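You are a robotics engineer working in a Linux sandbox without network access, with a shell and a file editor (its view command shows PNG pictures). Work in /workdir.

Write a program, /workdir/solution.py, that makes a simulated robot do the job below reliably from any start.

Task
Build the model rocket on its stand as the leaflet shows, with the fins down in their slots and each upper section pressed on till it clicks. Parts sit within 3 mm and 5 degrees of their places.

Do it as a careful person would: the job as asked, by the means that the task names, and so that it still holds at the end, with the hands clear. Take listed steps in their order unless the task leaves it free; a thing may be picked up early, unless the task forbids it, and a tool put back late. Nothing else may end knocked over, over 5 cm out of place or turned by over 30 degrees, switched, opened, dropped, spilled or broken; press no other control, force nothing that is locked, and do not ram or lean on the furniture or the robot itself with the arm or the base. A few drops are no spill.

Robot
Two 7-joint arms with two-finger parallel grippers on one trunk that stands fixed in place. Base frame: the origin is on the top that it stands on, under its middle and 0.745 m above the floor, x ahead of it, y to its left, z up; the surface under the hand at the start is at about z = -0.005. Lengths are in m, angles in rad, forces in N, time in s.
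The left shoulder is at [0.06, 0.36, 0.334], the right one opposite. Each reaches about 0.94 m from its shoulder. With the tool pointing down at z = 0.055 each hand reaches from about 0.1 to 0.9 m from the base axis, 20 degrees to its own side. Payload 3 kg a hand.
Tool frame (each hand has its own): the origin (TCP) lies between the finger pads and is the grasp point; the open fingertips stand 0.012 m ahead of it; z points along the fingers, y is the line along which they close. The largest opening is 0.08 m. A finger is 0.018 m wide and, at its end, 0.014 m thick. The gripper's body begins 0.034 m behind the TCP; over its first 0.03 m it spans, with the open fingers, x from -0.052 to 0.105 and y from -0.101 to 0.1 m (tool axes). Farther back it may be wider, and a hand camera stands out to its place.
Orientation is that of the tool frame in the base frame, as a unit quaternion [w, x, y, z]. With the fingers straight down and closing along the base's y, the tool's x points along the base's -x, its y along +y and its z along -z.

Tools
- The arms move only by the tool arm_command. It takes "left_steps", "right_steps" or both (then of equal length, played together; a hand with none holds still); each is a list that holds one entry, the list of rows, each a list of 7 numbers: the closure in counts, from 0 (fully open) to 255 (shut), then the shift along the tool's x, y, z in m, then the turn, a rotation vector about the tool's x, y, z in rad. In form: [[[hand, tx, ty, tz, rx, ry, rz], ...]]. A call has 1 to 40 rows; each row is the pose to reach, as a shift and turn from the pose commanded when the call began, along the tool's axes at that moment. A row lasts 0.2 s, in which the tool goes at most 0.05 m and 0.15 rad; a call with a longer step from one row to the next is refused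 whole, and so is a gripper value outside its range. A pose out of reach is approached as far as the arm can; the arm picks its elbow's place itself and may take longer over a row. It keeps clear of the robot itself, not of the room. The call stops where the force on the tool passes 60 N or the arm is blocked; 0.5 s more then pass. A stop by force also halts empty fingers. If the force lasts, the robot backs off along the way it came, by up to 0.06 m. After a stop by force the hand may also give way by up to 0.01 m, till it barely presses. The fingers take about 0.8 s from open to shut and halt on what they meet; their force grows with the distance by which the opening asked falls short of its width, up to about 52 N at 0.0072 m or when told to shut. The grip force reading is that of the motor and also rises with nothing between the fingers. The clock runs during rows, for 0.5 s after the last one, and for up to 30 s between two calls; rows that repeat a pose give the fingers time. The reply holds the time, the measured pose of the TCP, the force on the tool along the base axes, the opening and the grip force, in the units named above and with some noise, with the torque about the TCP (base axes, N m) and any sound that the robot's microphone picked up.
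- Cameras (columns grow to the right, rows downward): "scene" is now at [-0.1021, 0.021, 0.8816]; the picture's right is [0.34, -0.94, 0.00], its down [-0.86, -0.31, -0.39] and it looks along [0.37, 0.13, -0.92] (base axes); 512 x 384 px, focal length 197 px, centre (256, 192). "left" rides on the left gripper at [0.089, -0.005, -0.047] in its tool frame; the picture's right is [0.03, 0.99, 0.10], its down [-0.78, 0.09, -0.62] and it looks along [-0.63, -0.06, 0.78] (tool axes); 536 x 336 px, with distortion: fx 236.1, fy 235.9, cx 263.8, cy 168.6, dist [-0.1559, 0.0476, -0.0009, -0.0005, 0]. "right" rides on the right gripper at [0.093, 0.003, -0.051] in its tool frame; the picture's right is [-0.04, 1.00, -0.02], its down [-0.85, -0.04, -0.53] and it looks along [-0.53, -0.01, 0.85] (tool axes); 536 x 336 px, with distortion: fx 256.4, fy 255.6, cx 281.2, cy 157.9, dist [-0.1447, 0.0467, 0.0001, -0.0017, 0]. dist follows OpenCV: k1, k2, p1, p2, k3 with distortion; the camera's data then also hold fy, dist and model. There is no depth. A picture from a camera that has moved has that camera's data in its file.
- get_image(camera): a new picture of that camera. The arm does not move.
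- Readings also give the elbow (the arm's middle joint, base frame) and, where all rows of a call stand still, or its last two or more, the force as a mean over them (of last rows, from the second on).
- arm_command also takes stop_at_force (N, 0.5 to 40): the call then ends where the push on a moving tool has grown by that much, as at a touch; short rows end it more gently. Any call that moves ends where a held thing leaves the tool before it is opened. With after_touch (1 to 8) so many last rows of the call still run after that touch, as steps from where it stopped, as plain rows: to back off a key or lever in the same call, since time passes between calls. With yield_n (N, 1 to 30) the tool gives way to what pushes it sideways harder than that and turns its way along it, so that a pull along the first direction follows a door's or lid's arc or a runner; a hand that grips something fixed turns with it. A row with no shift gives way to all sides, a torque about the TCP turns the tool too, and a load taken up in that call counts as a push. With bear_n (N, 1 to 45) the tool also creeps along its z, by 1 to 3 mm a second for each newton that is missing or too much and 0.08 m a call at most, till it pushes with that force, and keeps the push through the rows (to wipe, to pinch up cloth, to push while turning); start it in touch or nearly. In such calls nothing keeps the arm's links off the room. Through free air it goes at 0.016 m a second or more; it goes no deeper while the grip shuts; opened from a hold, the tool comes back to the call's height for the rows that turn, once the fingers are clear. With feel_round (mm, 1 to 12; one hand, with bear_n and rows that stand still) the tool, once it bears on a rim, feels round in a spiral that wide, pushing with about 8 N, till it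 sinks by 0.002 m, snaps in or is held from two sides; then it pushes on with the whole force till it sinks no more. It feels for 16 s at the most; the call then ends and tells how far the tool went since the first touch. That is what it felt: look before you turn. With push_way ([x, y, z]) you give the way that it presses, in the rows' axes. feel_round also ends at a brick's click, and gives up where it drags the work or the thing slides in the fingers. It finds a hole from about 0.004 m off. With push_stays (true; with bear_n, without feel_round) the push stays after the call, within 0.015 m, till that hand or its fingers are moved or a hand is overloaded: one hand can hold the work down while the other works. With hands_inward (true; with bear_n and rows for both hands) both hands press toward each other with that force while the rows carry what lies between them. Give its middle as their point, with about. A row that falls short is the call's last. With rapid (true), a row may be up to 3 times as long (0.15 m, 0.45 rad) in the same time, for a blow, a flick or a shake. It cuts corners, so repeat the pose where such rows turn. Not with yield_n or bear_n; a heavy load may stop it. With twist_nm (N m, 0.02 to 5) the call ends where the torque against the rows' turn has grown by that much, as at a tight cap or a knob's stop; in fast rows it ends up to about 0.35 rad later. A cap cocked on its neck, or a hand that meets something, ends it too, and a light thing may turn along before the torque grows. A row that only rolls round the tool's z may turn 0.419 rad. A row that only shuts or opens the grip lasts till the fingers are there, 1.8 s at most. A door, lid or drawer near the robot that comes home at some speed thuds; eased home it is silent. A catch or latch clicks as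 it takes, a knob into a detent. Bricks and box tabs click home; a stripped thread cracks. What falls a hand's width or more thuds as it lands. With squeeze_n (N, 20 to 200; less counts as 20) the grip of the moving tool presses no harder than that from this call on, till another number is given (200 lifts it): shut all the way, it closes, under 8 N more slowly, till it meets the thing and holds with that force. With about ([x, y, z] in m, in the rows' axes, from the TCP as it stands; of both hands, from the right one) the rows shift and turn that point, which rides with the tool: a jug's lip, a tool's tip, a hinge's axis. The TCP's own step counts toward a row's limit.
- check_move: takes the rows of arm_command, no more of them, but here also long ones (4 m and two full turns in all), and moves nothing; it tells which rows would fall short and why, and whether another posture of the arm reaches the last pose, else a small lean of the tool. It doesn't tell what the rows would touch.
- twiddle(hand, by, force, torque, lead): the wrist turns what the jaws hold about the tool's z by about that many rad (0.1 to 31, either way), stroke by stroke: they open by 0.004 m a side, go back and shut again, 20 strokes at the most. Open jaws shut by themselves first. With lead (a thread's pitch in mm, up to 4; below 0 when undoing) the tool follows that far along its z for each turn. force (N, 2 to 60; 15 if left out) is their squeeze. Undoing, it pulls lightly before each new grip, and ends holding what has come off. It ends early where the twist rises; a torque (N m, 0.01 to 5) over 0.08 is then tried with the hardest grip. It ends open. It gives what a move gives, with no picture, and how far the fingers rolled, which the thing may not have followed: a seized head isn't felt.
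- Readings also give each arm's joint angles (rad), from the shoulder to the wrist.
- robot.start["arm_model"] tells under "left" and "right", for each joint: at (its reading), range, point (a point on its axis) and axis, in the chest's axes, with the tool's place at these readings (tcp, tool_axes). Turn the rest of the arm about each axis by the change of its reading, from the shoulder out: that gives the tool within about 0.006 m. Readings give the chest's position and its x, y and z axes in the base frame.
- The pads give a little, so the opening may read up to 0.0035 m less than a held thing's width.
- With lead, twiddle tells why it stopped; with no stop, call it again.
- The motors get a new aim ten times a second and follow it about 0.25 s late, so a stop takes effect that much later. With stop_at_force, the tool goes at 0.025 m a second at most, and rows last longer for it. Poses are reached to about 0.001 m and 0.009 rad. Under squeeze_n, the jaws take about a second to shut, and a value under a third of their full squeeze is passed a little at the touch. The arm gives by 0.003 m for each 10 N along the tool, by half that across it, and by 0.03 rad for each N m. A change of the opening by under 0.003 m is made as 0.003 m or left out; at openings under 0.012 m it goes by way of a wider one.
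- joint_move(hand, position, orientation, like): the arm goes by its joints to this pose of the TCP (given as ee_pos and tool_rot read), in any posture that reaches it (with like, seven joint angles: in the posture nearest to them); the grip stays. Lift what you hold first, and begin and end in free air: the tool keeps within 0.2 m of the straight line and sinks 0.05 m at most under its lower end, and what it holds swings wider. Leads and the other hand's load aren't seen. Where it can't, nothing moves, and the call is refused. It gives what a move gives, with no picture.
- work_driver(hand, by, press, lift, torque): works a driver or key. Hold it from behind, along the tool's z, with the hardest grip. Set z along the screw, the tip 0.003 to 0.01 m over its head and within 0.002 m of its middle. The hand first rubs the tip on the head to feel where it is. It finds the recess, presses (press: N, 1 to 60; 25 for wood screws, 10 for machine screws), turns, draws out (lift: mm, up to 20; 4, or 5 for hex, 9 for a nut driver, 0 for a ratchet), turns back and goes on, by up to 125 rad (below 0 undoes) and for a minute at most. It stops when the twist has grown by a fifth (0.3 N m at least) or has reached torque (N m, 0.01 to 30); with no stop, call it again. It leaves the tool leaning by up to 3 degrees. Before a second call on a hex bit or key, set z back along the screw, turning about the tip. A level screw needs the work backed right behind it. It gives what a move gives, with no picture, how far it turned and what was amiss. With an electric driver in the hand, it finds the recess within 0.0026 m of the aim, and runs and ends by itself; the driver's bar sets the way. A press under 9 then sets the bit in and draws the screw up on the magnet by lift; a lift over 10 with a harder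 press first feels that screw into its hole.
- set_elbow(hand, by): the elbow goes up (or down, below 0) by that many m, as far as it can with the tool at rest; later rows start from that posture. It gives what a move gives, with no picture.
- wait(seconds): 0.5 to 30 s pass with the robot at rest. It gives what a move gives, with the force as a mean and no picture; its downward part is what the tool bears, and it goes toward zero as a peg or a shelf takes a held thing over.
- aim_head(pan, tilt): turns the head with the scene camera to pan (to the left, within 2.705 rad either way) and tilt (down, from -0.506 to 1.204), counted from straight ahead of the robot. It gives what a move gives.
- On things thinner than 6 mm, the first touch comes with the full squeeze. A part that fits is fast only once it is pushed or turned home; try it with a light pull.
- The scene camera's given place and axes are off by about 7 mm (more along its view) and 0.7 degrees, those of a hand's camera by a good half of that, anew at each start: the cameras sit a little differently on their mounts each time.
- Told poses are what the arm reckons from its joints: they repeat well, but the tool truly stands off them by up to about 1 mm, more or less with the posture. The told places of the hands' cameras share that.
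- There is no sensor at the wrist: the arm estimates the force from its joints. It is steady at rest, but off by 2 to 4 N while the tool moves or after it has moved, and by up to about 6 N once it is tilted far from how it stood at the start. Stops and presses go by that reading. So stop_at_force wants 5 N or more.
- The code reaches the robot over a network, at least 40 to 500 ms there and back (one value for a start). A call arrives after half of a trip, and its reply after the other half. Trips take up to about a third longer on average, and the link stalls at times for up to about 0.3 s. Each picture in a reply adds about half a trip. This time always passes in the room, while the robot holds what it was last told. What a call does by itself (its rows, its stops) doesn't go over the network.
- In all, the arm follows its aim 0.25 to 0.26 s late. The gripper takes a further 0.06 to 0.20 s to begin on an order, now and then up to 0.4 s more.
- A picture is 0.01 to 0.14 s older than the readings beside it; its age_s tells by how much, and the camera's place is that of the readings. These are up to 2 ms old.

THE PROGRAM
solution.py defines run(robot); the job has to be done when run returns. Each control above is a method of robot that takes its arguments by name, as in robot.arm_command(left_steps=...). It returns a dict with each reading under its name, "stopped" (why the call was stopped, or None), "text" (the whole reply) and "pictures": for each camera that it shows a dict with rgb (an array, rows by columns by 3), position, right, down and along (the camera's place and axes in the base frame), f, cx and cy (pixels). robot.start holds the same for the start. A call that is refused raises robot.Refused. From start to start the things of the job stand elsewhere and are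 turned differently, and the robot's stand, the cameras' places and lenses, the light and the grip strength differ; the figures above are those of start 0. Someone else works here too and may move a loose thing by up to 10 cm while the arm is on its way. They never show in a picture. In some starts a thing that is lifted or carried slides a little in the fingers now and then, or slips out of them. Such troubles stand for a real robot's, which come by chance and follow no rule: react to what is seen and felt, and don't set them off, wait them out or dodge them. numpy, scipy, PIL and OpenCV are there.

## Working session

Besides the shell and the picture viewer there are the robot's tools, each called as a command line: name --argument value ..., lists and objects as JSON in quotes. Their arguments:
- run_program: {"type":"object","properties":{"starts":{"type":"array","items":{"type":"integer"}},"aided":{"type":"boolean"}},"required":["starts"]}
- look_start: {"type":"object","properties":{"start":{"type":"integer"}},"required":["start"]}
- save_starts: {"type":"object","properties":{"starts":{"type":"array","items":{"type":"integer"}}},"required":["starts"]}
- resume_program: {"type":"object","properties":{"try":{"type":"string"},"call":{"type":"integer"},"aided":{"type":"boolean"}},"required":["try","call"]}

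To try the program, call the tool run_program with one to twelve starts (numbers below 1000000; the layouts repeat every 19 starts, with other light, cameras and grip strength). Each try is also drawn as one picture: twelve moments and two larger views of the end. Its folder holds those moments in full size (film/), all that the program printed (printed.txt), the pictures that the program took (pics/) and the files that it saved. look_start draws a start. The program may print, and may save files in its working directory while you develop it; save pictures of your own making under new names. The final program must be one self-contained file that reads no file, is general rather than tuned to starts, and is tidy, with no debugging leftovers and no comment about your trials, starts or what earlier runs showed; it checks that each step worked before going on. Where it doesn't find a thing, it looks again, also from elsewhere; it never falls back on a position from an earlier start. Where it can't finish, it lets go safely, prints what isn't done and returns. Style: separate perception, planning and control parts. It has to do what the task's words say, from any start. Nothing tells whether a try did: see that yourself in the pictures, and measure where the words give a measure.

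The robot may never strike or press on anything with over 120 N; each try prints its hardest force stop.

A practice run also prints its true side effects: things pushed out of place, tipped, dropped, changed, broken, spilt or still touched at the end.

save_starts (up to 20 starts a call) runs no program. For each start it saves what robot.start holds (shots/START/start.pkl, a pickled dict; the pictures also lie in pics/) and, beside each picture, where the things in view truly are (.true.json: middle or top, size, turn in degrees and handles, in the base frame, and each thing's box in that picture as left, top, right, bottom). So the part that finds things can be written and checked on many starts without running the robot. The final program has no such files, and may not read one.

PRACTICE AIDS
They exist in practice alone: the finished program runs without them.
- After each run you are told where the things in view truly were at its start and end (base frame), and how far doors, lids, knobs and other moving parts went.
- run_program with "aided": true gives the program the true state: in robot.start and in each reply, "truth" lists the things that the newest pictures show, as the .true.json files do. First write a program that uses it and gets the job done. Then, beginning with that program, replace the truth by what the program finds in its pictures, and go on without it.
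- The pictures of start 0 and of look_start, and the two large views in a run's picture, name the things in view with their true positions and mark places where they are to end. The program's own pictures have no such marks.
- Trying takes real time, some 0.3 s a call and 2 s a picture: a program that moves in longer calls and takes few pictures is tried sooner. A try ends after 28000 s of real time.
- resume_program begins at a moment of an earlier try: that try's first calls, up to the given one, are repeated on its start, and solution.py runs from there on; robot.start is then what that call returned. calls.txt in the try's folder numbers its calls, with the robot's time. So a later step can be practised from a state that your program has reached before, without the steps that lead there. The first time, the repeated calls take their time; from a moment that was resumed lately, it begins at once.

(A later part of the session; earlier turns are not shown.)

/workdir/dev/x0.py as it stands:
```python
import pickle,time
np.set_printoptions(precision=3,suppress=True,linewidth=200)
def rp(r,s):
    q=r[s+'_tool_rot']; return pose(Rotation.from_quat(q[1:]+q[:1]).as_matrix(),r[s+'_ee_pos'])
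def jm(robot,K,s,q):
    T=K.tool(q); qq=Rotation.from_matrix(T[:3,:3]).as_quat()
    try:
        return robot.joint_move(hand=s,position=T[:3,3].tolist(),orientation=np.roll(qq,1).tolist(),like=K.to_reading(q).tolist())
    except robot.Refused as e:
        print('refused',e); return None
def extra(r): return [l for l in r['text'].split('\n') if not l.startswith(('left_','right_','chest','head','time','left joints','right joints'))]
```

```bash
cd /workdir; ls runs/017_start5 runs/017_start6; grep -v '^$' runs/017_start1/printed.txt | cut -c1-220 | head -150
```

```text
runs/017_start5:
calls.txt
film
film.png
pics
printed.txt
solution.py

runs/017_start6:
pics
printed.txt
solution.py
  40.4 survey 0 8 {'fin holder': [0.434, 0.348, 0.002], 'stand': [0.253, 0.54, 0.03], 'fin 1': [0.468, 0.38, 0.022], 'fin 2': [0.433, 0.349, 0.022], 'fin 3': [0.397, 0.318, 0.022], 'body tube': [0.528, 0.639, 0.014], 'no
  73.5 track 1 stand True [2.0, 1.2, -1.1] [0.3, -0.2, 0.1] like 0.96
  73.5 gauge [-0.007  1.039] -> -0.0091 1.0441 [0.254 0.541 0.028]
  73.5 === CHOOSE call 49 fin can left lean 40 hold 1.1 cost 1.7 stand 1s
  83.4 track 3 fin can False [0.0, 0.0, 0.0] [0.0, 0.0, 0.0] like 0.00
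  83.4 >>> Looking again: fin can is not where it was.
  94.4    hop dev left [ 1.114 -0.021  0.08  -2.337 -0.077  2.294  1.569] [ 1.458 -0.02  -0.264 -2.336 -0.079  2.293  1.567]
 101.0 survey 4 3 {'fin can': [0.279, 0.837, 0.021]} missing []
 101.0 === CHOOSE call 69 fin can left lean 40 hold 1.1 cost 1.7 stand 2s
 109.4 track 5 fin can True [0.3, -0.8, 1.3] [-0.1, 0.1, 0.0] like 0.84
 112.9 track 6 fin can True [-0.1, -0.1, 0.1] [-0.1, 0.0, -0.1] like 0.96
 120.5 in_hand 7 fin can  [-0.3, -0.1, 0.2] [-0.0, -0.2, -0.1] clar 1.10 w 0.0432
 128.9 in_hand 8 fin can  [-1.3, -0.1, -0.7] [-0.2, -0.7, -0.2] clar 1.13 w 0.0432
 131.7 in_hand 9 fin can  [-1.0, -0.1, -0.4] [-0.2, -0.3, -0.2] clar 1.12 w 0.0432
 131.7 track 10 stand True [0.5, 0.3, -0.9] [0.0, 0.0, 0.0] like 0.91
 134.6 in_hand 11 fin can  [-1.1, -0.0, -0.6] [-0.2, -0.5, -0.2] clar 1.08 w 0.0432
 134.6 track 12 stand True [0.0, -0.4, -1.7] [0.0, 0.0, 0.0] like 0.93
 137.8   entered [-0.6, 0.3, -6.5]
 143.3    stop {'speed': 0.01, 'stop_at_force': 8} [-0.0, -0.2, 12.4] [-1.4 -1.  -0.8]
 145.5    stop {'speed': 0.01, 'stop_at_force': 10} [-0.1, -0.1, 12.4] [-1.4 -0.8 -0.6]
 147.8    stop {'speed': 0.01, 'stop_at_force': 12} [-0.1, -0.1, 12.4] [-1.6 -1.  -0.8]
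 147.8   lowered [-0.1, -0.2, 4.4]
 156.2 track 13 stand True [-0.8, -0.7, 1.7] [0.1, 0.0, 0.1] like 1.01
 156.2 on_rocket 14 fin can ('h 1.4 like 1.13', [-0.2, 0.7])
 156.2 === CHOOSE call 109 fin 3 left lean 38 hold 0.9 cost 2.9 fin can 1s
 163.6 track 15 fin 3 True [0.5, -1.6, 1.3] [0.0, -0.0, 0.7] like 1.52
 167.0 track 16 fin 3 True [0.1, 0.2, 0.4] [0.1, -0.1, -0.1] like 1.51
 174.1 in_hand 17 fin  [0.1, -0.2, -0.1] [0.0, 0.2, -0.0] clar 1.48 w 0.0031
 184.5 in_hand 18 fin  [-0.0, -0.2, 0.0] [0.0, 0.2, -0.0] clar 1.34 w 0.0031
 189.6 in_hand 19 fin  [-0.1, -0.2, 0.0] [-0.0, 0.1, -0.0] clar 1.31 w 0.0031
 189.6 track 20 fin can False [0.0, 0.0, 0.0] [0.0, 0.0, 0.0] like 0.24
 191.1 >>> Looking again: fin can is not where it was.
 200.2 in_hand 21 fin  [-0.3, -0.0, 0.1] [0.0, -0.0, 0.0] clar 1.18 w 0.0031
 205.7 in_hand 22 fin SLID [-10.8, -0.1, -5.5] [-0.0, -15.3, 0.0] clar 1.43 w 0.0031
 209.5 in_hand 23 fin  [-0.1, -0.0, 0.0] [-0.0, 0.0, 0.0] clar 1.34 w 0.0031
 209.5 track 24 stand True [0.2, 0.7, -0.0] [0.0, -0.0, -0.0] like 1.00
 217.2 in_hand 25 fin  [0.2, -0.0, 0.3] [-0.0, -0.0, 0.0] clar 1.48 w 0.0031
 221.2 in_hand 26 fin  [0.2, -0.1, 0.3] [-0.0, -0.0, -0.0] clar 1.49 w 0.0031
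 221.2 track 27 fin can False [0.0, 0.0, 0.0] [0.0, 0.0, 0.0] like 0.17
 222.7 >>> Looking again: fin can is not where it was.
 231.6 in_hand 28 fin  [0.0, -0.1, 0.4] [-0.0, -0.1, -0.0] clar 1.34 w 0.0031
 237.9 in_hand 29 fin  [0.0, -0.1, 0.4] [-0.0, -0.1, -0.0] clar 1.37 w 0.0031
 246.5 in_hand 30 fin  [0.2, -0.1, 0.3] [-0.0, -0.0, -0.0] clar 1.35 w 0.0031
 246.5 track 31 stand True [0.3, -0.1, 0.7] [0.1, -0.0, -0.0] like 1.01
 246.5    why it found no way there; nothing moved
 246.5    REFUSED hop left [ 2.155  1.134 -1.92  -2.684  1.044  1.51   2.391] [ 1.843  1.069 -1.517 -2.506  1.047  1.097 -1.067]
 255.4 in_hand 32 fin  [0.2, -0.1, 0.3] [-0.0, -0.0, -0.0] clar 1.48 w 0.0031
 258.0 in_hand 33 fin  [0.2, -0.1, 0.3] [-0.0, -0.0, -0.0] clar 1.50 w 0.0031
 258.0 track 34 fin can False [0.0, 0.0, 0.0] [0.0, 0.0, 0.0] like 0.18
 259.5 >>> Looking again: fin can is not where it was.
 267.6 in_hand 35 fin  [0.1, -0.1, 0.4] [-0.0, -0.0, -0.0] clar 1.42 w 0.0031
 271.1    stop {'stop_at_force': 8} [0.1, -0.1, 2.4] [-0.9 -3.6  1.1]
 273.3    stop {'speed': 0.008, 'stop_at_force': 5} [0.1, -0.1, 16.4] [-0.6 -3.2  0.7]
 276.7 === CHOOSE call 200 fin 3 left lean 48 hold 1.1 cost 2.1 fin can 1s
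 283.1 track 36 fin 3 True [-0.9, 3.2, -1.1] [-0.2, 0.4, -0.3] like 1.41
 288.9 track 37 fin 3 True [0.6, -1.2, -1.6] [-0.2, 0.3, -0.1] like 1.43
 298.2 in_hand 38 fin SLID [-4.8, -0.0, 5.6] [-0.0, -1.9, -0.1] clar 1.56 w 0.0029
 303.9 in_hand 39 fin  [0.2, 0.0, -0.1] [0.0, 0.1, 0.0] clar 1.33 w 0.0029
 306.5 in_hand 40 fin  [0.2, 0.0, -0.1] [0.0, 0.1, 0.0] clar 1.40 w 0.0029
 306.5 track 41 fin can False [0.0, 0.0, 0.0] [0.0, 0.0, 0.0] like 0.18
 308.0 >>> Looking again: fin can is not where it was.
 308.0    why it found no way there; nothing moved
 308.0    REFUSED hop left [ 1.892  1.093 -1.576 -2.524  1.052  1.11  -1.056] [ 2.42   1.096 -1.724 -2.603  0.987  1.667  1.776]
 317.0 in_hand 42 fin  [-0.4, 0.0, 0.0] [-0.0, -0.1, -0.1] clar 1.42 w 0.0029
 322.3 in_hand 43 fin  [0.1, 0.0, -0.1] [-0.0, 0.0, 0.0] clar 1.17 w 0.0029
 328.5 in_hand 44 fin SLID [-4.6, 0.1, -1.2] [-0.0, -6.5, 0.0] clar 1.51 w 0.0029
 328.5 track 45 stand True [-0.1, 0.2, -0.4] [0.0, -0.0, -0.0] like 1.06
 328.5    why it found no way there; nothing moved
 328.5    REFUSED hop left [ 1.806 -0.25  -0.665 -2.424 -0.307  1.929  2.172] [ 1.791  1.028 -1.502 -2.47   1.001  1.078 -1.064]
 336.0 in_hand 46 fin  [0.3, 0.0, -0.1] [0.0, 0.1, 0.0] clar 1.45 w 0.0029
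 341.1 in_hand 47 fin  [0.2, 0.0, -0.1] [0.0, 0.1, 0.0] clar 1.41 w 0.0029
 341.1 track 48 fin can False [0.0, 0.0, 0.0] [0.0, 0.0, 0.0] like 0.18
 342.6 >>> Looking again: fin can is not where it was.
 342.6    why it found no way there; nothing moved
 342.6    REFUSED hop left [ 1.792  0.956 -1.496 -2.482  0.979  1.137 -1.029] [ 2.42   1.097 -1.722 -2.603  0.989  1.667  1.776]
 353.8 in_hand 49 fin  [-0.1, 0.0, -0.1] [-0.0, 0.0, -0.0] clar 1.47 w 0.0029
 359.9 in_hand 50 fin  [0.4, 0.1, 0.2] [-0.0, 0.0, 0.0] clar 1.10 w 0.0029
 366.8 in_hand 51 fin  [0.2, 0.0, 0.3] [-0.0, 0.0, 0.0] clar 1.45 w 0.0029
 366.8 track 52 stand True [-0.1, -0.0, -0.0] [-0.0, 0.0, 0.0] like 0.99
 366.8    why it found no way there; nothing moved
 366.8    REFUSED hop left [ 1.815 -0.248 -0.675 -2.421 -0.3    1.927  2.168] [ 1.79   1.026 -1.501 -2.47   0.999  1.08  -1.064]
 375.2 in_hand 53 fin  [0.5, 0.0, 0.2] [0.0, 0.1, 0.0] clar 1.44 w 0.0029
 378.5 in_hand 54 fin  [0.5, 0.1, 0.2] [-0.0, 0.1, 0.0] clar 1.45 w 0.0029
 378.5 track 55 fin can False [0.0, 0.0, 0.0] [0.0, 0.0, 0.0] like 0.16
 380.5 >>> Looking again: fin can is not where it was.
 389.2 in_hand 56 fin  [0.2, -0.0, 0.1] [-0.0, 0.0, -0.0] clar 1.45 w 0.0029
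 394.5    stop {'speed': 0.008, 'stop_at_force': 5} [0.2, 0.3, 13.6] [-0.4 -2.8  0.8]
 398.0 === CHOOSE call 291 fin 3 left lean 58 hold 1.4 cost 2.1 fin can 1s
 402.6 track 57 fin 3 True [-2.1, 4.7, -0.6] [-0.1, 0.3, 0.1] like 1.46
 409.8 track 58 fin 3 True [0.7, -1.3, -1.9] [-0.1, 0.2, -0.0] like 1.45
 421.2 in_hand 59 fin SLID [-2.0, -0.1, 4.5] [-0.0, 0.6, -0.0] clar 1.56 w 0.0031
 424.6 in_hand 60 fin  [0.1, 0.0, -0.1] [0.0, 0.0, -0.0] clar 1.48 w 0.0031
 428.0 in_hand 61 fin  [0.2, 0.0, -0.1] [-0.0, 0.0, -0.0] clar 1.46 w 0.0031
 428.0 track 62 fin can False [0.0, 0.0, 0.0] [0.0, 0.0, 0.0] like 0.26
 461.2 >>> Looking again: fin can is not where it was.
 471.5 in_hand 63 fin  [-0.3, 0.1, 0.0] [-0.0, -0.1, -0.0] clar 1.29 w 0.0031
 479.1 in_hand 64 fin  [0.2, -0.0, 0.2] [0.0, -0.0, -0.0] clar 1.11 w 0.0031
 483.5 in_hand 65 fin SLID [-5.0, 0.1, -1.7] [-0.0, -6.3, 0.0] clar 1.37 w 0.0031
 483.5 track 66 stand True [0.1, -0.0, -0.1] [0.0, 0.0, 0.0] like 1.01
 492.9 in_hand 67 fin SLID [5.1, -0.1, 2.4] [-0.0, 7.2, -0.0] clar 1.47 w 0.0031
 498.9 in_hand 68 fin  [0.1, -0.0, -0.1] [0.0, 0.0, -0.0] clar 1.47 w 0.0031
 505.4 in_hand 69 fin  [0.1, -0.0, -0.1] [0.0, 0.0, -0.0] clar 1.48 w 0.0031
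 505.4 track 70 fin can False [0.0, 0.0, 0.0] [0.0, 0.0, 0.0] like 0.27
 507.3 >>> Looking again: fin can is not where it was.
 514.2 in_hand 71 fin  [-0.3, 0.0, 0.0] [-0.0, -0.1, 0.0] clar 1.33 w 0.0031
 522.0 in_hand 72 fin  [0.4, 0.0, 0.4] [0.0, -0.0, -0.0] clar 1.00 w 0.0031
 526.4 in_hand 73 fin SLID [-5.5, 0.2, -0.8] [-0.0, -5.9, 0.0] clar 1.37 w 0.0031
 526.4 track 74 stand True [-0.0, -0.1, 0.1] [0.0, 0.0, 0.0] like 1.01
 535.8 in_hand 75 fin SLID [4.1, -0.1, 1.3] [0.0, 5.0, -0.0] clar 1.49 w 0.0031
 538.5 in_hand 76 fin  [0.2, -0.0, -0.1] [0.0, 0.0, 0.0] clar 1.47 w 0.0031
 541.8 in_hand 77 fin  [0.2, -0.0, -0.0] [0.0, 0.0, -0.0] clar 1.47 w 0.0031
 541.8 track 78 fin can False [0.0, 0.0, 0.0] [0.0, 0.0, 0.0] like 0.29
 543.7 >>> Looking again: fin can is not where it was.
 549.9 in_hand 79 fin  [0.2, -0.0, -0.1] [-0.0, 0.0, -0.0] clar 1.55 w 0.0031
 556.1    stop {'speed': 0.008, 'stop_at_force': 5} [0.2, 0.4, 5.7] [ 0.8 -2.4  3.3]
 559.8 === CHOOSE call 382 fin 3 left lean 48 hold 1.1 cost 2.1 fin can 1s
 564.5 track 80 fin 3 True [-0.3, 1.3, 1.4] [-0.2, 0.3, -0.0] like 1.48
 571.6 track 81 fin 3 True [0.0, 0.1, 0.4] [-0.2, 0.2, -0.2] like 1.51
 579.4 in_hand 82 fin  [0.3, -0.1, 0.4] [-0.0, -0.1, -0.1] clar 1.55 w 0.0031
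 585.8 in_hand 83 fin  [0.3, -0.1, 0.4] [0.0, -0.0, -0.0] clar 1.42 w 0.0031
 589.2 in_hand 84 fin  [0.3, -0.1, 0.4] [0.0, -0.0, 0.0] clar 1.43 w 0.0031
 589.2 track 85 fin can False [0.0, 0.0, 0.0] [0.0, 0.0, 0.0] like 0.19
 591.0 >>> Looking again: fin can is not where it was.
 591.0    why it found no way there; nothing moved
 591.0    REFUSED hop left [ 1.915  1.112 -1.574 -2.541  1.079  1.131 -1.056] [ 2.42   1.097 -1.722 -2.604  0.989  1.667  1.776]
 601.4 in_hand 86 fin  [-0.2, -0.1, 0.4] [-0.0, -0.1, -0.0] clar 1.39 w 0.0031
 604.8 in_hand 87 fin  [0.2, -0.1, 0.4] [0.0, -0.1, -0.0] clar 1.34 w 0.0031
 611.6 in_hand 88 fin  [-0.1, -0.1, 0.4] [-0.0, -0.1, -0.0] clar 1.47 w 0.0031
 611.6 track 89 stand True [0.0, 0.2, -0.1] [0.0, -0.0, -0.1] like 1.04
 619.9 in_hand 90 fin  [0.3, -0.1, 0.4] [-0.0, -0.1, -0.0] clar 1.44 w 0.0031
 623.2 in_hand 91 fin  [0.3, -0.1, 0.4] [0.0, -0.1, 0.0] clar 1.41 w 0.0031
 623.2 track 92 fin can False [0.0, 0.0, 0.0] [0.0, 0.0, 0.0] like 0.16
 625.1 >>> Looking again: fin can is not where it was.
 625.1    why it found no way there; nothing moved
 625.1    REFUSED hop left [ 1.915  1.115 -1.576 -2.543  1.082  1.128 -1.056] [ 2.42   1.098 -1.722 -2.603  0.989  1.666  1.776]
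 635.6 in_hand 93 fin  [-0.1, -0.1, 0.4] [-0.0, -0.1, -0.1] clar 1.42 w 0.0031
 642.2 in_hand 94 fin  [0.2, -0.2, 0.4] [0.0, -0.1, -0.0] clar 1.34 w 0.0031
 649.1 in_hand 95 fin  [-0.1, -0.1, 0.4] [-0.0, -0.1, -0.0] clar 1.44 w 0.0031
 649.1 track 96 stand True [0.0, -0.1, 0.2] [-0.0, -0.0, -0.0] like 1.03
 657.5 in_hand 97 fin  [0.3, -0.1, 0.4] [0.0, -0.1, 0.0] clar 1.44 w 0.0031
 660.9 in_hand 98 fin  [0.3, -0.1, 0.4] [-0.0, -0.0, -0.0] clar 1.45 w 0.0031
 660.9 track 99 fin can False [0.0, 0.0, 0.0] [0.0, 0.0, 0.0] like 0.18
 662.7 >>> Looking again: fin can is not where it was.
 671.9 in_hand 100 fin  [0.3, -0.1, 0.4] [-0.0, -0.1, -0.1] clar 1.53 w 0.0031
 677.8    stop {'speed': 0.008, 'stop_at_force': 5} [-0.3, 0.1, 7.4] [ 0.9 -2.8  0.5]
 681.5 === CHOOSE call 465 fin 3 left lean 58 hold 1.4 cost 2.1 fin can 1s
 686.2 track 101 fin 3 True [0.2, 0.7, 0.2] [-0.2, 0.2, 0.0] like 1.50
 693.3 track 102 fin 3 True [0.0, -0.0, 0.0] [-0.2, 0.2, -0.1] like 1.50
 704.6 in_hand 103 fin  [0.1, -0.1, 0.3] [-0.0, 0.0, -0.0] clar 1.49 w 0.0036
 708.0 in_hand 104 fin  [0.3, -0.1, 0.2] [-0.0, 0.0, -0.0] clar 1.45 w 0.0036
```

```bash
cd /workdir; grep -v '^$' runs/017_start1/printed.txt | cut -c1-200 | sed -n '150,260p'; cat runs/017_start6/printed.txt | head; tail -5 runs/017_start5/printed.txt | cut -c1-300; ls runs/017_start1; cat dev/load.py; ls -la --time-style=full-iso runs/017_*/printed.txt runs/017_*/solution.py
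```

```text
 708.0 in_hand 104 fin  [0.3, -0.1, 0.2] [-0.0, 0.0, -0.0] clar 1.45 w 0.0036
 714.6 in_hand 105 fin  [0.3, -0.1, 0.3] [-0.0, 0.0, -0.0] clar 1.45 w 0.0036
 714.6 track 106 fin can False [0.0, 0.0, 0.0] [0.0, 0.0, 0.0] like 0.29
 716.6 >>> Looking again: fin can is not where it was.
 726.8 in_hand 107 fin  [-0.2, 0.0, 0.3] [-0.0, -0.1, 0.0] clar 1.24 w 0.0036
 734.4 in_hand 108 fin  [0.1, -0.1, 0.3] [-0.0, -0.0, -0.0] clar 1.29 w 0.0036
 738.7 in_hand 109 fin  [-0.2, -0.0, 0.3] [-0.0, -0.1, 0.0] clar 1.27 w 0.0036
 738.7 track 110 stand True [-0.0, -0.0, -0.1] [0.0, 0.0, 0.0] like 1.01
 748.4 in_hand 111 fin  [0.2, -0.1, 0.2] [-0.0, 0.0, -0.0] clar 1.46 w 0.0036
 755.2 in_hand 112 fin  [0.2, -0.1, 0.3] [-0.0, 0.0, -0.0] clar 1.44 w 0.0036
 755.2 track 113 fin can False [0.0, 0.0, 0.0] [0.0, 0.0, 0.0] like 0.25
 757.2 >>> Looking again: fin can is not where it was.
 767.5 in_hand 114 fin  [-0.1, 0.0, 0.3] [-0.0, -0.1, 0.0] clar 1.24 w 0.0036
 775.3 in_hand 115 fin  [0.1, -0.1, 0.3] [-0.0, -0.0, -0.0] clar 1.28 w 0.0036
 779.7 in_hand 116 fin  [-0.2, -0.0, 0.2] [-0.0, -0.1, 0.0] clar 1.25 w 0.0036
 779.7 track 117 stand True [0.0, -0.1, -0.1] [-0.0, 0.0, 0.0] like 1.02
 789.5 in_hand 118 fin  [0.2, -0.1, 0.3] [-0.0, 0.0, -0.0] clar 1.46 w 0.0036
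 792.9 in_hand 119 fin  [0.3, -0.2, 0.2] [-0.0, 0.0, -0.0] clar 1.44 w 0.0036
 792.9 track 120 fin can False [0.0, 0.0, 0.0] [0.0, 0.0, 0.0] like 0.28
 794.8 >>> Looking again: fin can is not where it was.
 801.2 in_hand 121 fin  [0.1, -0.1, 0.3] [-0.0, 0.0, -0.0] clar 1.50 w 0.0036
 807.1    stop {'speed': 0.008, 'stop_at_force': 5} [-0.4, -0.3, 7.9] [ 0.8 -3.5  0.8]
 810.7 === CHOOSE call 552 fin 3 left lean 58 hold 1.4 cost 2.1 fin can 1s
 818.5 track 122 fin 3 True [0.2, 0.8, -0.4] [-0.2, 0.3, -1.0] like 1.49
 825.6 track 123 fin 3 True [-0.1, 0.2, 0.3] [-0.2, 0.2, -0.2] like 1.50
 837.0 in_hand 124 fin  [0.3, -0.1, 0.5] [-0.0, -0.0, -0.0] clar 1.51 w 0.0034
 840.3 in_hand 125 fin  [0.4, -0.1, 0.4] [-0.0, 0.0, -0.0] clar 1.44 w 0.0034
 843.8 in_hand 126 fin  [0.5, -0.1, 0.4] [-0.0, 0.0, -0.0] clar 1.46 w 0.0034
 843.8 track 127 fin can False [0.0, 0.0, 0.0] [0.0, 0.0, 0.0] like 0.28
 845.6 >>> Looking again: fin can is not where it was.
 852.6 in_hand 128 fin  [0.1, 0.1, 0.4] [-0.0, -0.1, 0.0] clar 1.26 w 0.0034
 867.2 in_hand 129 fin  [0.3, -0.1, 0.4] [-0.0, -0.0, -0.0] clar 1.23 w 0.0034
 908.6 in_hand 130 fin SLID [-4.7, 0.2, 0.9] [-0.1, -4.3, 0.1] clar 1.38 w 0.0034
 908.6 track 131 stand True [-0.1, -0.1, -0.1] [-0.0, 0.0, -0.0] like 1.00
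 918.2 in_hand 132 fin SLID [3.4, -0.1, 2.2] [0.0, 5.2, -0.0] clar 1.45 w 0.0034
 924.6 in_hand 133 fin  [0.2, 0.0, -0.1] [-0.0, 0.1, -0.0] clar 1.46 w 0.0034
 931.3 in_hand 134 fin  [0.2, 0.0, -0.1] [-0.0, 0.1, -0.0] clar 1.50 w 0.0034
 931.3 track 135 fin can False [0.0, 0.0, 0.0] [0.0, 0.0, 0.0] like 0.29
 933.2 >>> Looking again: fin can is not where it was.
 943.5 in_hand 136 fin  [-0.3, 0.1, -0.1] [-0.0, -0.0, -0.0] clar 1.29 w 0.0034
 951.3 in_hand 137 fin  [0.1, 0.0, -0.2] [-0.0, 0.1, -0.0] clar 1.24 w 0.0034
 955.8 in_hand 138 fin  [-0.3, 0.1, -0.1] [-0.0, -0.0, -0.0] clar 1.31 w 0.0034
 955.8 track 139 stand True [0.0, 0.1, -0.0] [-0.0, -0.0, -0.0] like 1.01
 959.4    reply 624 ['heard: thud', 'stopped (left hand): the held thing left the tool; the commanded pose is now the measured one']
 960.7 >>> Looking again: fin 3 has slipped out of the fingers.
 977.3 survey 140 3 {'fin 3': [0.161, 0.696, -0.007]} missing []
 977.3 === CHOOSE call 636 fin 2 left lean 28 hold 0.6 cost 3.5 fin can 2s
 989.6 track 141 fin 2 True [0.3, -1.1, 2.0] [0.0, 0.0, 0.5] like 1.43
 993.6 track 142 fin 2 True [0.1, 0.1, 1.1] [0.1, -0.0, -0.3] like 1.43
1001.6 in_hand 143 fin  [-0.4, -0.2, 1.0] [-0.1, -0.2, -0.1] clar 1.28 w 0.0031
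1011.4 in_hand 144 fin  [-0.7, -0.2, 1.1] [-0.0, -0.4, -0.1] clar 1.44 w 0.0031
1016.5 in_hand 145 fin  [-0.9, -0.2, 1.1] [-0.0, -0.5, -0.1] clar 1.43 w 0.0031
1016.5 track 146 fin can True [-0.2, -0.4, 1.6] [0.0, -0.1, 1.1] like 0.98
1019.7 in_hand 147 fin  [-0.5, -0.2, 1.0] [0.0, -0.4, -0.1] clar 1.32 w 0.0031
1019.7 track 148 fin can True [0.0, 0.0, 0.2] [0.1, -0.1, -0.3] like 0.93
1023.8   entered [-0.2, -0.1, -6.0]
1031.2    stop {'speed': 0.01, 'stop_at_force': 8} [-0.1, -0.0, 9.2] [-1.2 -0.9  0.2]
1031.2   lowered [-0.2, 0.0, 1.3]
1040.5 track 149 stand True [-0.0, -0.1, 0.8] [-0.0, 0.0, 0.0] like 0.94
1040.5 on_rocket 150 fin 2 ('h -2.7 like 1.55', [-0.3, -1.3])
1040.5 === CHOOSE call 675 fin 1 left lean 28 hold 0.6 cost 3.8 fin can 0s
1052.3 track 151 fin 1 True [0.4, -1.0, 1.8] [0.0, -0.0, 0.4] like 1.44
1056.3 track 152 fin 1 True [-0.0, 0.1, 0.6] [0.0, -0.0, -0.1] like 1.43
1064.2 in_hand 153 fin  [0.0, -0.2, 0.7] [-0.0, -0.0, -0.1] clar 1.33 w 0.0031
1075.1 in_hand 154 fin  [0.4, -0.2, 0.7] [-0.0, 0.1, -0.1] clar 1.47 w 0.0031
1080.1 in_hand 155 fin  [0.3, -0.2, 0.6] [-0.0, 0.0, -0.1] clar 1.48 w 0.0031
1080.1 track 156 fin can False [0.0, 0.0, 0.0] [0.0, 0.0, 0.0] like 0.11
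1082.0 >>> Looking again: fin can is not where it was.
1085.9    why it found no way there; nothing moved
1085.9    REFUSED hop left [-0.276  0.232  1.426 -2.7   -0.253  2.14   1.091] [-0.138 -0.359  1.021 -2.697  0.265  2.182  1.985]
1085.9    why it found no way there; nothing moved
1085.9    REFUSED hop left [-0.276  0.232  1.426 -2.7   -0.253  2.14   1.091] [-0.138 -0.359  1.021 -2.697  0.265  2.182  1.985]
1085.9    why it found no way there; nothing moved
1085.9    REFUSED hop left [-0.276  0.232  1.426 -2.7   -0.253  2.14   1.091] [-0.138 -0.359  1.021 -2.697  0.265  2.182  1.985]
1094.8 in_hand 157 fin  [-0.4, -0.0, 1.1] [0.0, -0.3, 0.0] clar 1.30 w 0.0031
1101.6 in_hand 158 fin  [0.1, -0.2, 0.7] [-0.0, -0.1, -0.1] clar 1.16 w 0.0031
1106.0 in_hand 159 fin  [-0.3, -0.2, 0.8] [-0.0, -0.1, -0.1] clar 1.30 w 0.0031
1106.0 track 160 stand True [0.1, 0.4, -0.7] [0.0, 0.0, -0.0] like 0.98
1109.2    why it found no way there; nothing moved
1109.2    REFUSED hop left [-0.037  0.035  1.22  -2.752 -0.208  2.03   0.594] [-0.833  0.846  1.803 -2.749 -1.03   1.66  -0.737]
1109.2    why it found no way there; nothing moved
1109.2    REFUSED hop left [-0.037  0.035  1.22  -2.752 -0.208  2.03   0.594] [-0.493  0.516  1.58  -2.764 -0.698  1.792 -0.167]
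1109.2    why it found no way there; nothing moved
1109.2    REFUSED hop left [-0.037  0.035  1.22  -2.752 -0.208  2.03   0.594] [-0.453  0.482  1.539 -2.756 -0.636  1.808 -0.134]
1114.9    reply 722 ['heard: thud', 'stopped (left hand): the held thing left the tool; the commanded pose is now the measured one']
1116.2 >>> Looking again: fin 1 has slipped out of the fingers.
1140.5 survey 161 3 {'fin 1': [0.184, 0.574, -0.006]} missing []
1140.5 >>> Not done: fin 1, fin 3, body tube, payload bay, nose cone not fitted, as no hand can bring the fin to its place.
t 1150 cpu 204 calls 740 pics 139 pecks [0, 0]
918 slid fin [-0.3, 1.1, 90.7]
933 Looking again: fin can is not where it was.
959 ['heard: thud']
961 Looking again: fin 3 has slipped out of the fingers.
1082 Looking again: fin can is not where it was.
1086 refused
1086 refused
1086 refused
1109 refused
1109 refused
1109 refused
1115 ['heard: thud']
1116 Looking again: fin 1 has slipped out of the fingers.
1140 Not done: fin 1, fin 3, body tube, payload bay, nose cone not fitted, as no hand can bring the fin to its place.
  46.6 survey 0 10 {'fin holder': [0.288, -0.167, 0.004], 'stand': [0.284, 0.05, 0.035], 'fin 1': [0.288, -0.216, 0.022], 'fin 2': [0.289, -0.166, 0.023], 'fin 3': [0.29, -0.117, 0.023], 'body tube': [0.03, 0.186, 0.02], 'nose cone': [0.2, -0.088, 0.012], 'payload bay': [0.115, 0.214, 0.018], 'fin can': [0.113, -0.113, 0.027]} missing []
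  74.4 track 1 stand True [-2.5, -1.0, 0.3] [0.0, 0.1, -0.0] like 0.86
  74.4 gauge [0.001 0.946] -> -0.0027 0.9738 [0.284 0.05  0.032]
  74.4 === CHOOSE call 45 fin can left lean -20 hold 0.6 cost 0.9 stand 1s
  97.1 track 3 fin can True [-0.4, -1.9, 1.1] [0.1, -0.1, 0.8] like 1.02
 101.1 track 4 fin can True [-0.1, -0.0, -0.1] [0.0, -0.1, 0.1] like 1.06
 109.8 in_hand 5 fin can  [-0.0, -0.1, -0.0] [0.0, -0.2, -0.1] clar 1.44 w 0.0413
 113.7 in_hand 6 fin can  [-0.1, -0.1, 0.1] [0.0, -0.2, -0.1] clar 1.55 w 0.0413
 117.0 in_hand 7 fin can  [-0.1, -0.1, 0.1] [0.0, -0.2, -0.1] clar 1.57 w 0.0413
 117.0 track 8 stand True [1.2, 0.2, 0.3] [0.0, -0.1, -0.0] like 1.18
 333.0 on_rocket 50 fin 1 ('h -0.1 like 1.47', [-0.8, -0.7])
 333.0 === CHOOSE call 216 body tube left lean -65 hold 0.0 cost 1.6 fin can 0s
 342.2 track 51 body tube True [0.0, 0.6, 2.5] [0.1, -0.1, -0.1] like 1.50
 346.2 track 52 body tube True [0.1, 0.3, 0.1] [0.1, -0.1, 0.0] like 1.52
 354.3 in_hand 53 body tube  [0.1, 0.1, 1.0] [0.0, -0.6, -0.0] clar 1.40 w 0.0404
calls.txt
film
film.png
fit0.jpg
fit1.jpg
fit2.jpg
fit3.jpg
fit4.jpg
fit5.jpg
fit6.jpg
log.pkl
pics
printed.txt
solution.py
import sys,glob,pickle,time,os
for f in sorted(glob.glob('/workdir/src/*.py')): exec(compile(open(f).read(),f,'exec'))
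exec(open('/workdir/dev/x0.py').read())
SETS=sorted(glob.glob('/workdir/runs/00[79]_*/data.pkl'))
def tile(view,pts,centre,w,out=400,gamma=0.8,cols=None):
    c=np.round(centre); im=cv2.getRectSubPix(view.rgb,(w|1,w|1),(float(c[0]),float(c[1]))); k=out/(w|1)
    im=cv2.resize(im,(out,out),interpolation=cv2.INTER_CUBIC); im=(255*(im/255)**gamma).astype(np.uint8)
    for i,p in enumerate(pts):
        v=(p-c+(w|1)/2)*k
        if 0<=v[0]<out-1 and 0<=v[1]<out-1: im[int(v[1]-.5):int(v[1]-.5)+2,int(v[0]-.5):int(v[0]-.5)+2]=(0,255,0) if cols is None else cols[i]
    return im
def sheet(tiles,n,name='/workdir/v/a.png'):
    tiles=list(tiles)
    while len(tiles)%n: tiles.append(tiles[0]*0)
    cv2.imwrite(name,np.vstack([np.hstack(tiles[i:i+n]) for i in range(0,len(tiles),n)])[:,:,::-1])
def dataset(f,tags=None,own=False):
    st=int(f.split('start')[1].split('/')[0]); d=pickle.load(open(f,'rb')); cal=pickle.load(open('/workdir/dev/cal.pkl','rb'))[st]; V=[]
    for e in d:
        if e['side']=='scene': v=View(e['pic'])
        else: v=View(e['pic'],rp(e['read'],e['side']),0.08); v.place(v.told@from_step(cal['cam'][e['side']]))
        v.tag=e['tag']; v.truth=e['truth']
        if tags is None or e['tag'] in tags: V.append(v)
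    K=dict(stand=STAND,can=CAN,fin=FIN,tube=TUBE,bay=BAY,cone=CONE,holder=HOLDER)
    return st,V,[Thing(K[k],T@np.diag([1/norm(T[:3,0])]*3+[1]),norm(T[:3,0])) for k,T in cal['objs']],cal
KINDS={k.name:k for k in (STAND,CAN,FIN,TUBE,BAY,CONE,HOLDER,LEAFLET)}
def und(d): return d and Thing(KINDS[d[0]],d[1],d[2])
class Run:
    def __init__(R,name):
        R.name=name; R.d=pickle.load(open(f'/workdir/runs/{name}/log.pkl','rb')); R.log=R.d['log']
    def view(R,i):
        e=R.d['views'][i]; v=View(dict(e['pic'],rgb=cv2.imdecode(e['pic']['rgb'],1)),e['tool'],e['opening']); v.place(e['pose']); return v
    def views(R,i):
        e=R.log[i]; V=[R.view(j) for j in e['views']]
        for v,s in zip(V,e['screens']): v.screens+=[und(t) for t in s]
        return V
    def scene(R,i):
        e=R.log[i]; S=Scene([(.06,.36,.334),(.06,-.36,.334)]); S.floor,S.size,S.built=e['floor'],e['size'],list(e['built'])
        S.things={n:und(t) for n,t in e['things'].items()}; S.leaflets=[und(t) for t in e['leaflets']]; S.lost={n:und(t) for n,t in e.get('lost',{}).items()}
        if e['what'] in('track','gauge'): S.things[e['name']]=und(e['before'])
        return S
-rw-r--r-- 1 agent agent  21308 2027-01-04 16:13:07.194254787 +0000 runs/017_start1/printed.txt
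-rw-r--r-- 1 agent agent 118820 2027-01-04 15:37:21.699979822 +0000 runs/017_start1/solution.py
-rw-r--r-- 1 agent agent  14916 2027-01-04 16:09:34.486245816 +0000 runs/017_start2/printed.txt
-rw-r--r-- 1 agent agent 118820 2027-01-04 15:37:23.470859158 +0000 runs/017_start2/solution.py
-rw-r--r-- 1 agent agent  11210 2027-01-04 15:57:40.690215709 +0000 runs/017_start4/printed.txt
-rw-r--r-- 1 agent agent 118820 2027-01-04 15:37:38.078415097 +0000 runs/017_start4/solution.py
-rw-r--r-- 1 agent agent   5602 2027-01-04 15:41:48.258175537 +0000 runs/017_start5/printed.txt
-rw-r--r-- 1 agent agent 118820 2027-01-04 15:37:22.643364277 +0000 runs/017_start5/solution.py
-rw-r--r-- 1 agent agent  10675 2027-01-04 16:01:43.810225963 +0000 runs/017_start6/printed.txt
-rw-r--r-- 1 agent agent 118820 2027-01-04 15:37:38.144699344 +0000 runs/017_start6/solution.py
-rw-r--r-- 1 agent agent   5412 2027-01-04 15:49:06.398194017 +0000 runs/017_start7/printed.txt
-rw-r--r-- 1 agent agent 118820 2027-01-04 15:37:38.317265107 +0000 runs/017_start7/solution.py
-rw-r--r-- 1 agent agent   6586 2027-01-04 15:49:32.666195125 +0000 runs/017_start8/printed.txt
-rw-r--r-- 1 agent agent 118820 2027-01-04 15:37:22.035550882 +0000 runs/017_start8/solution.py
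-rw-r--r-- 1 agent agent  13106 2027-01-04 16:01:44.894226009 +0000 runs/017_start9/printed.txt
-rw-r--r-- 1 agent agent 118820 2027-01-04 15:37:37.429768953 +0000 runs/017_start9/solution.py
```

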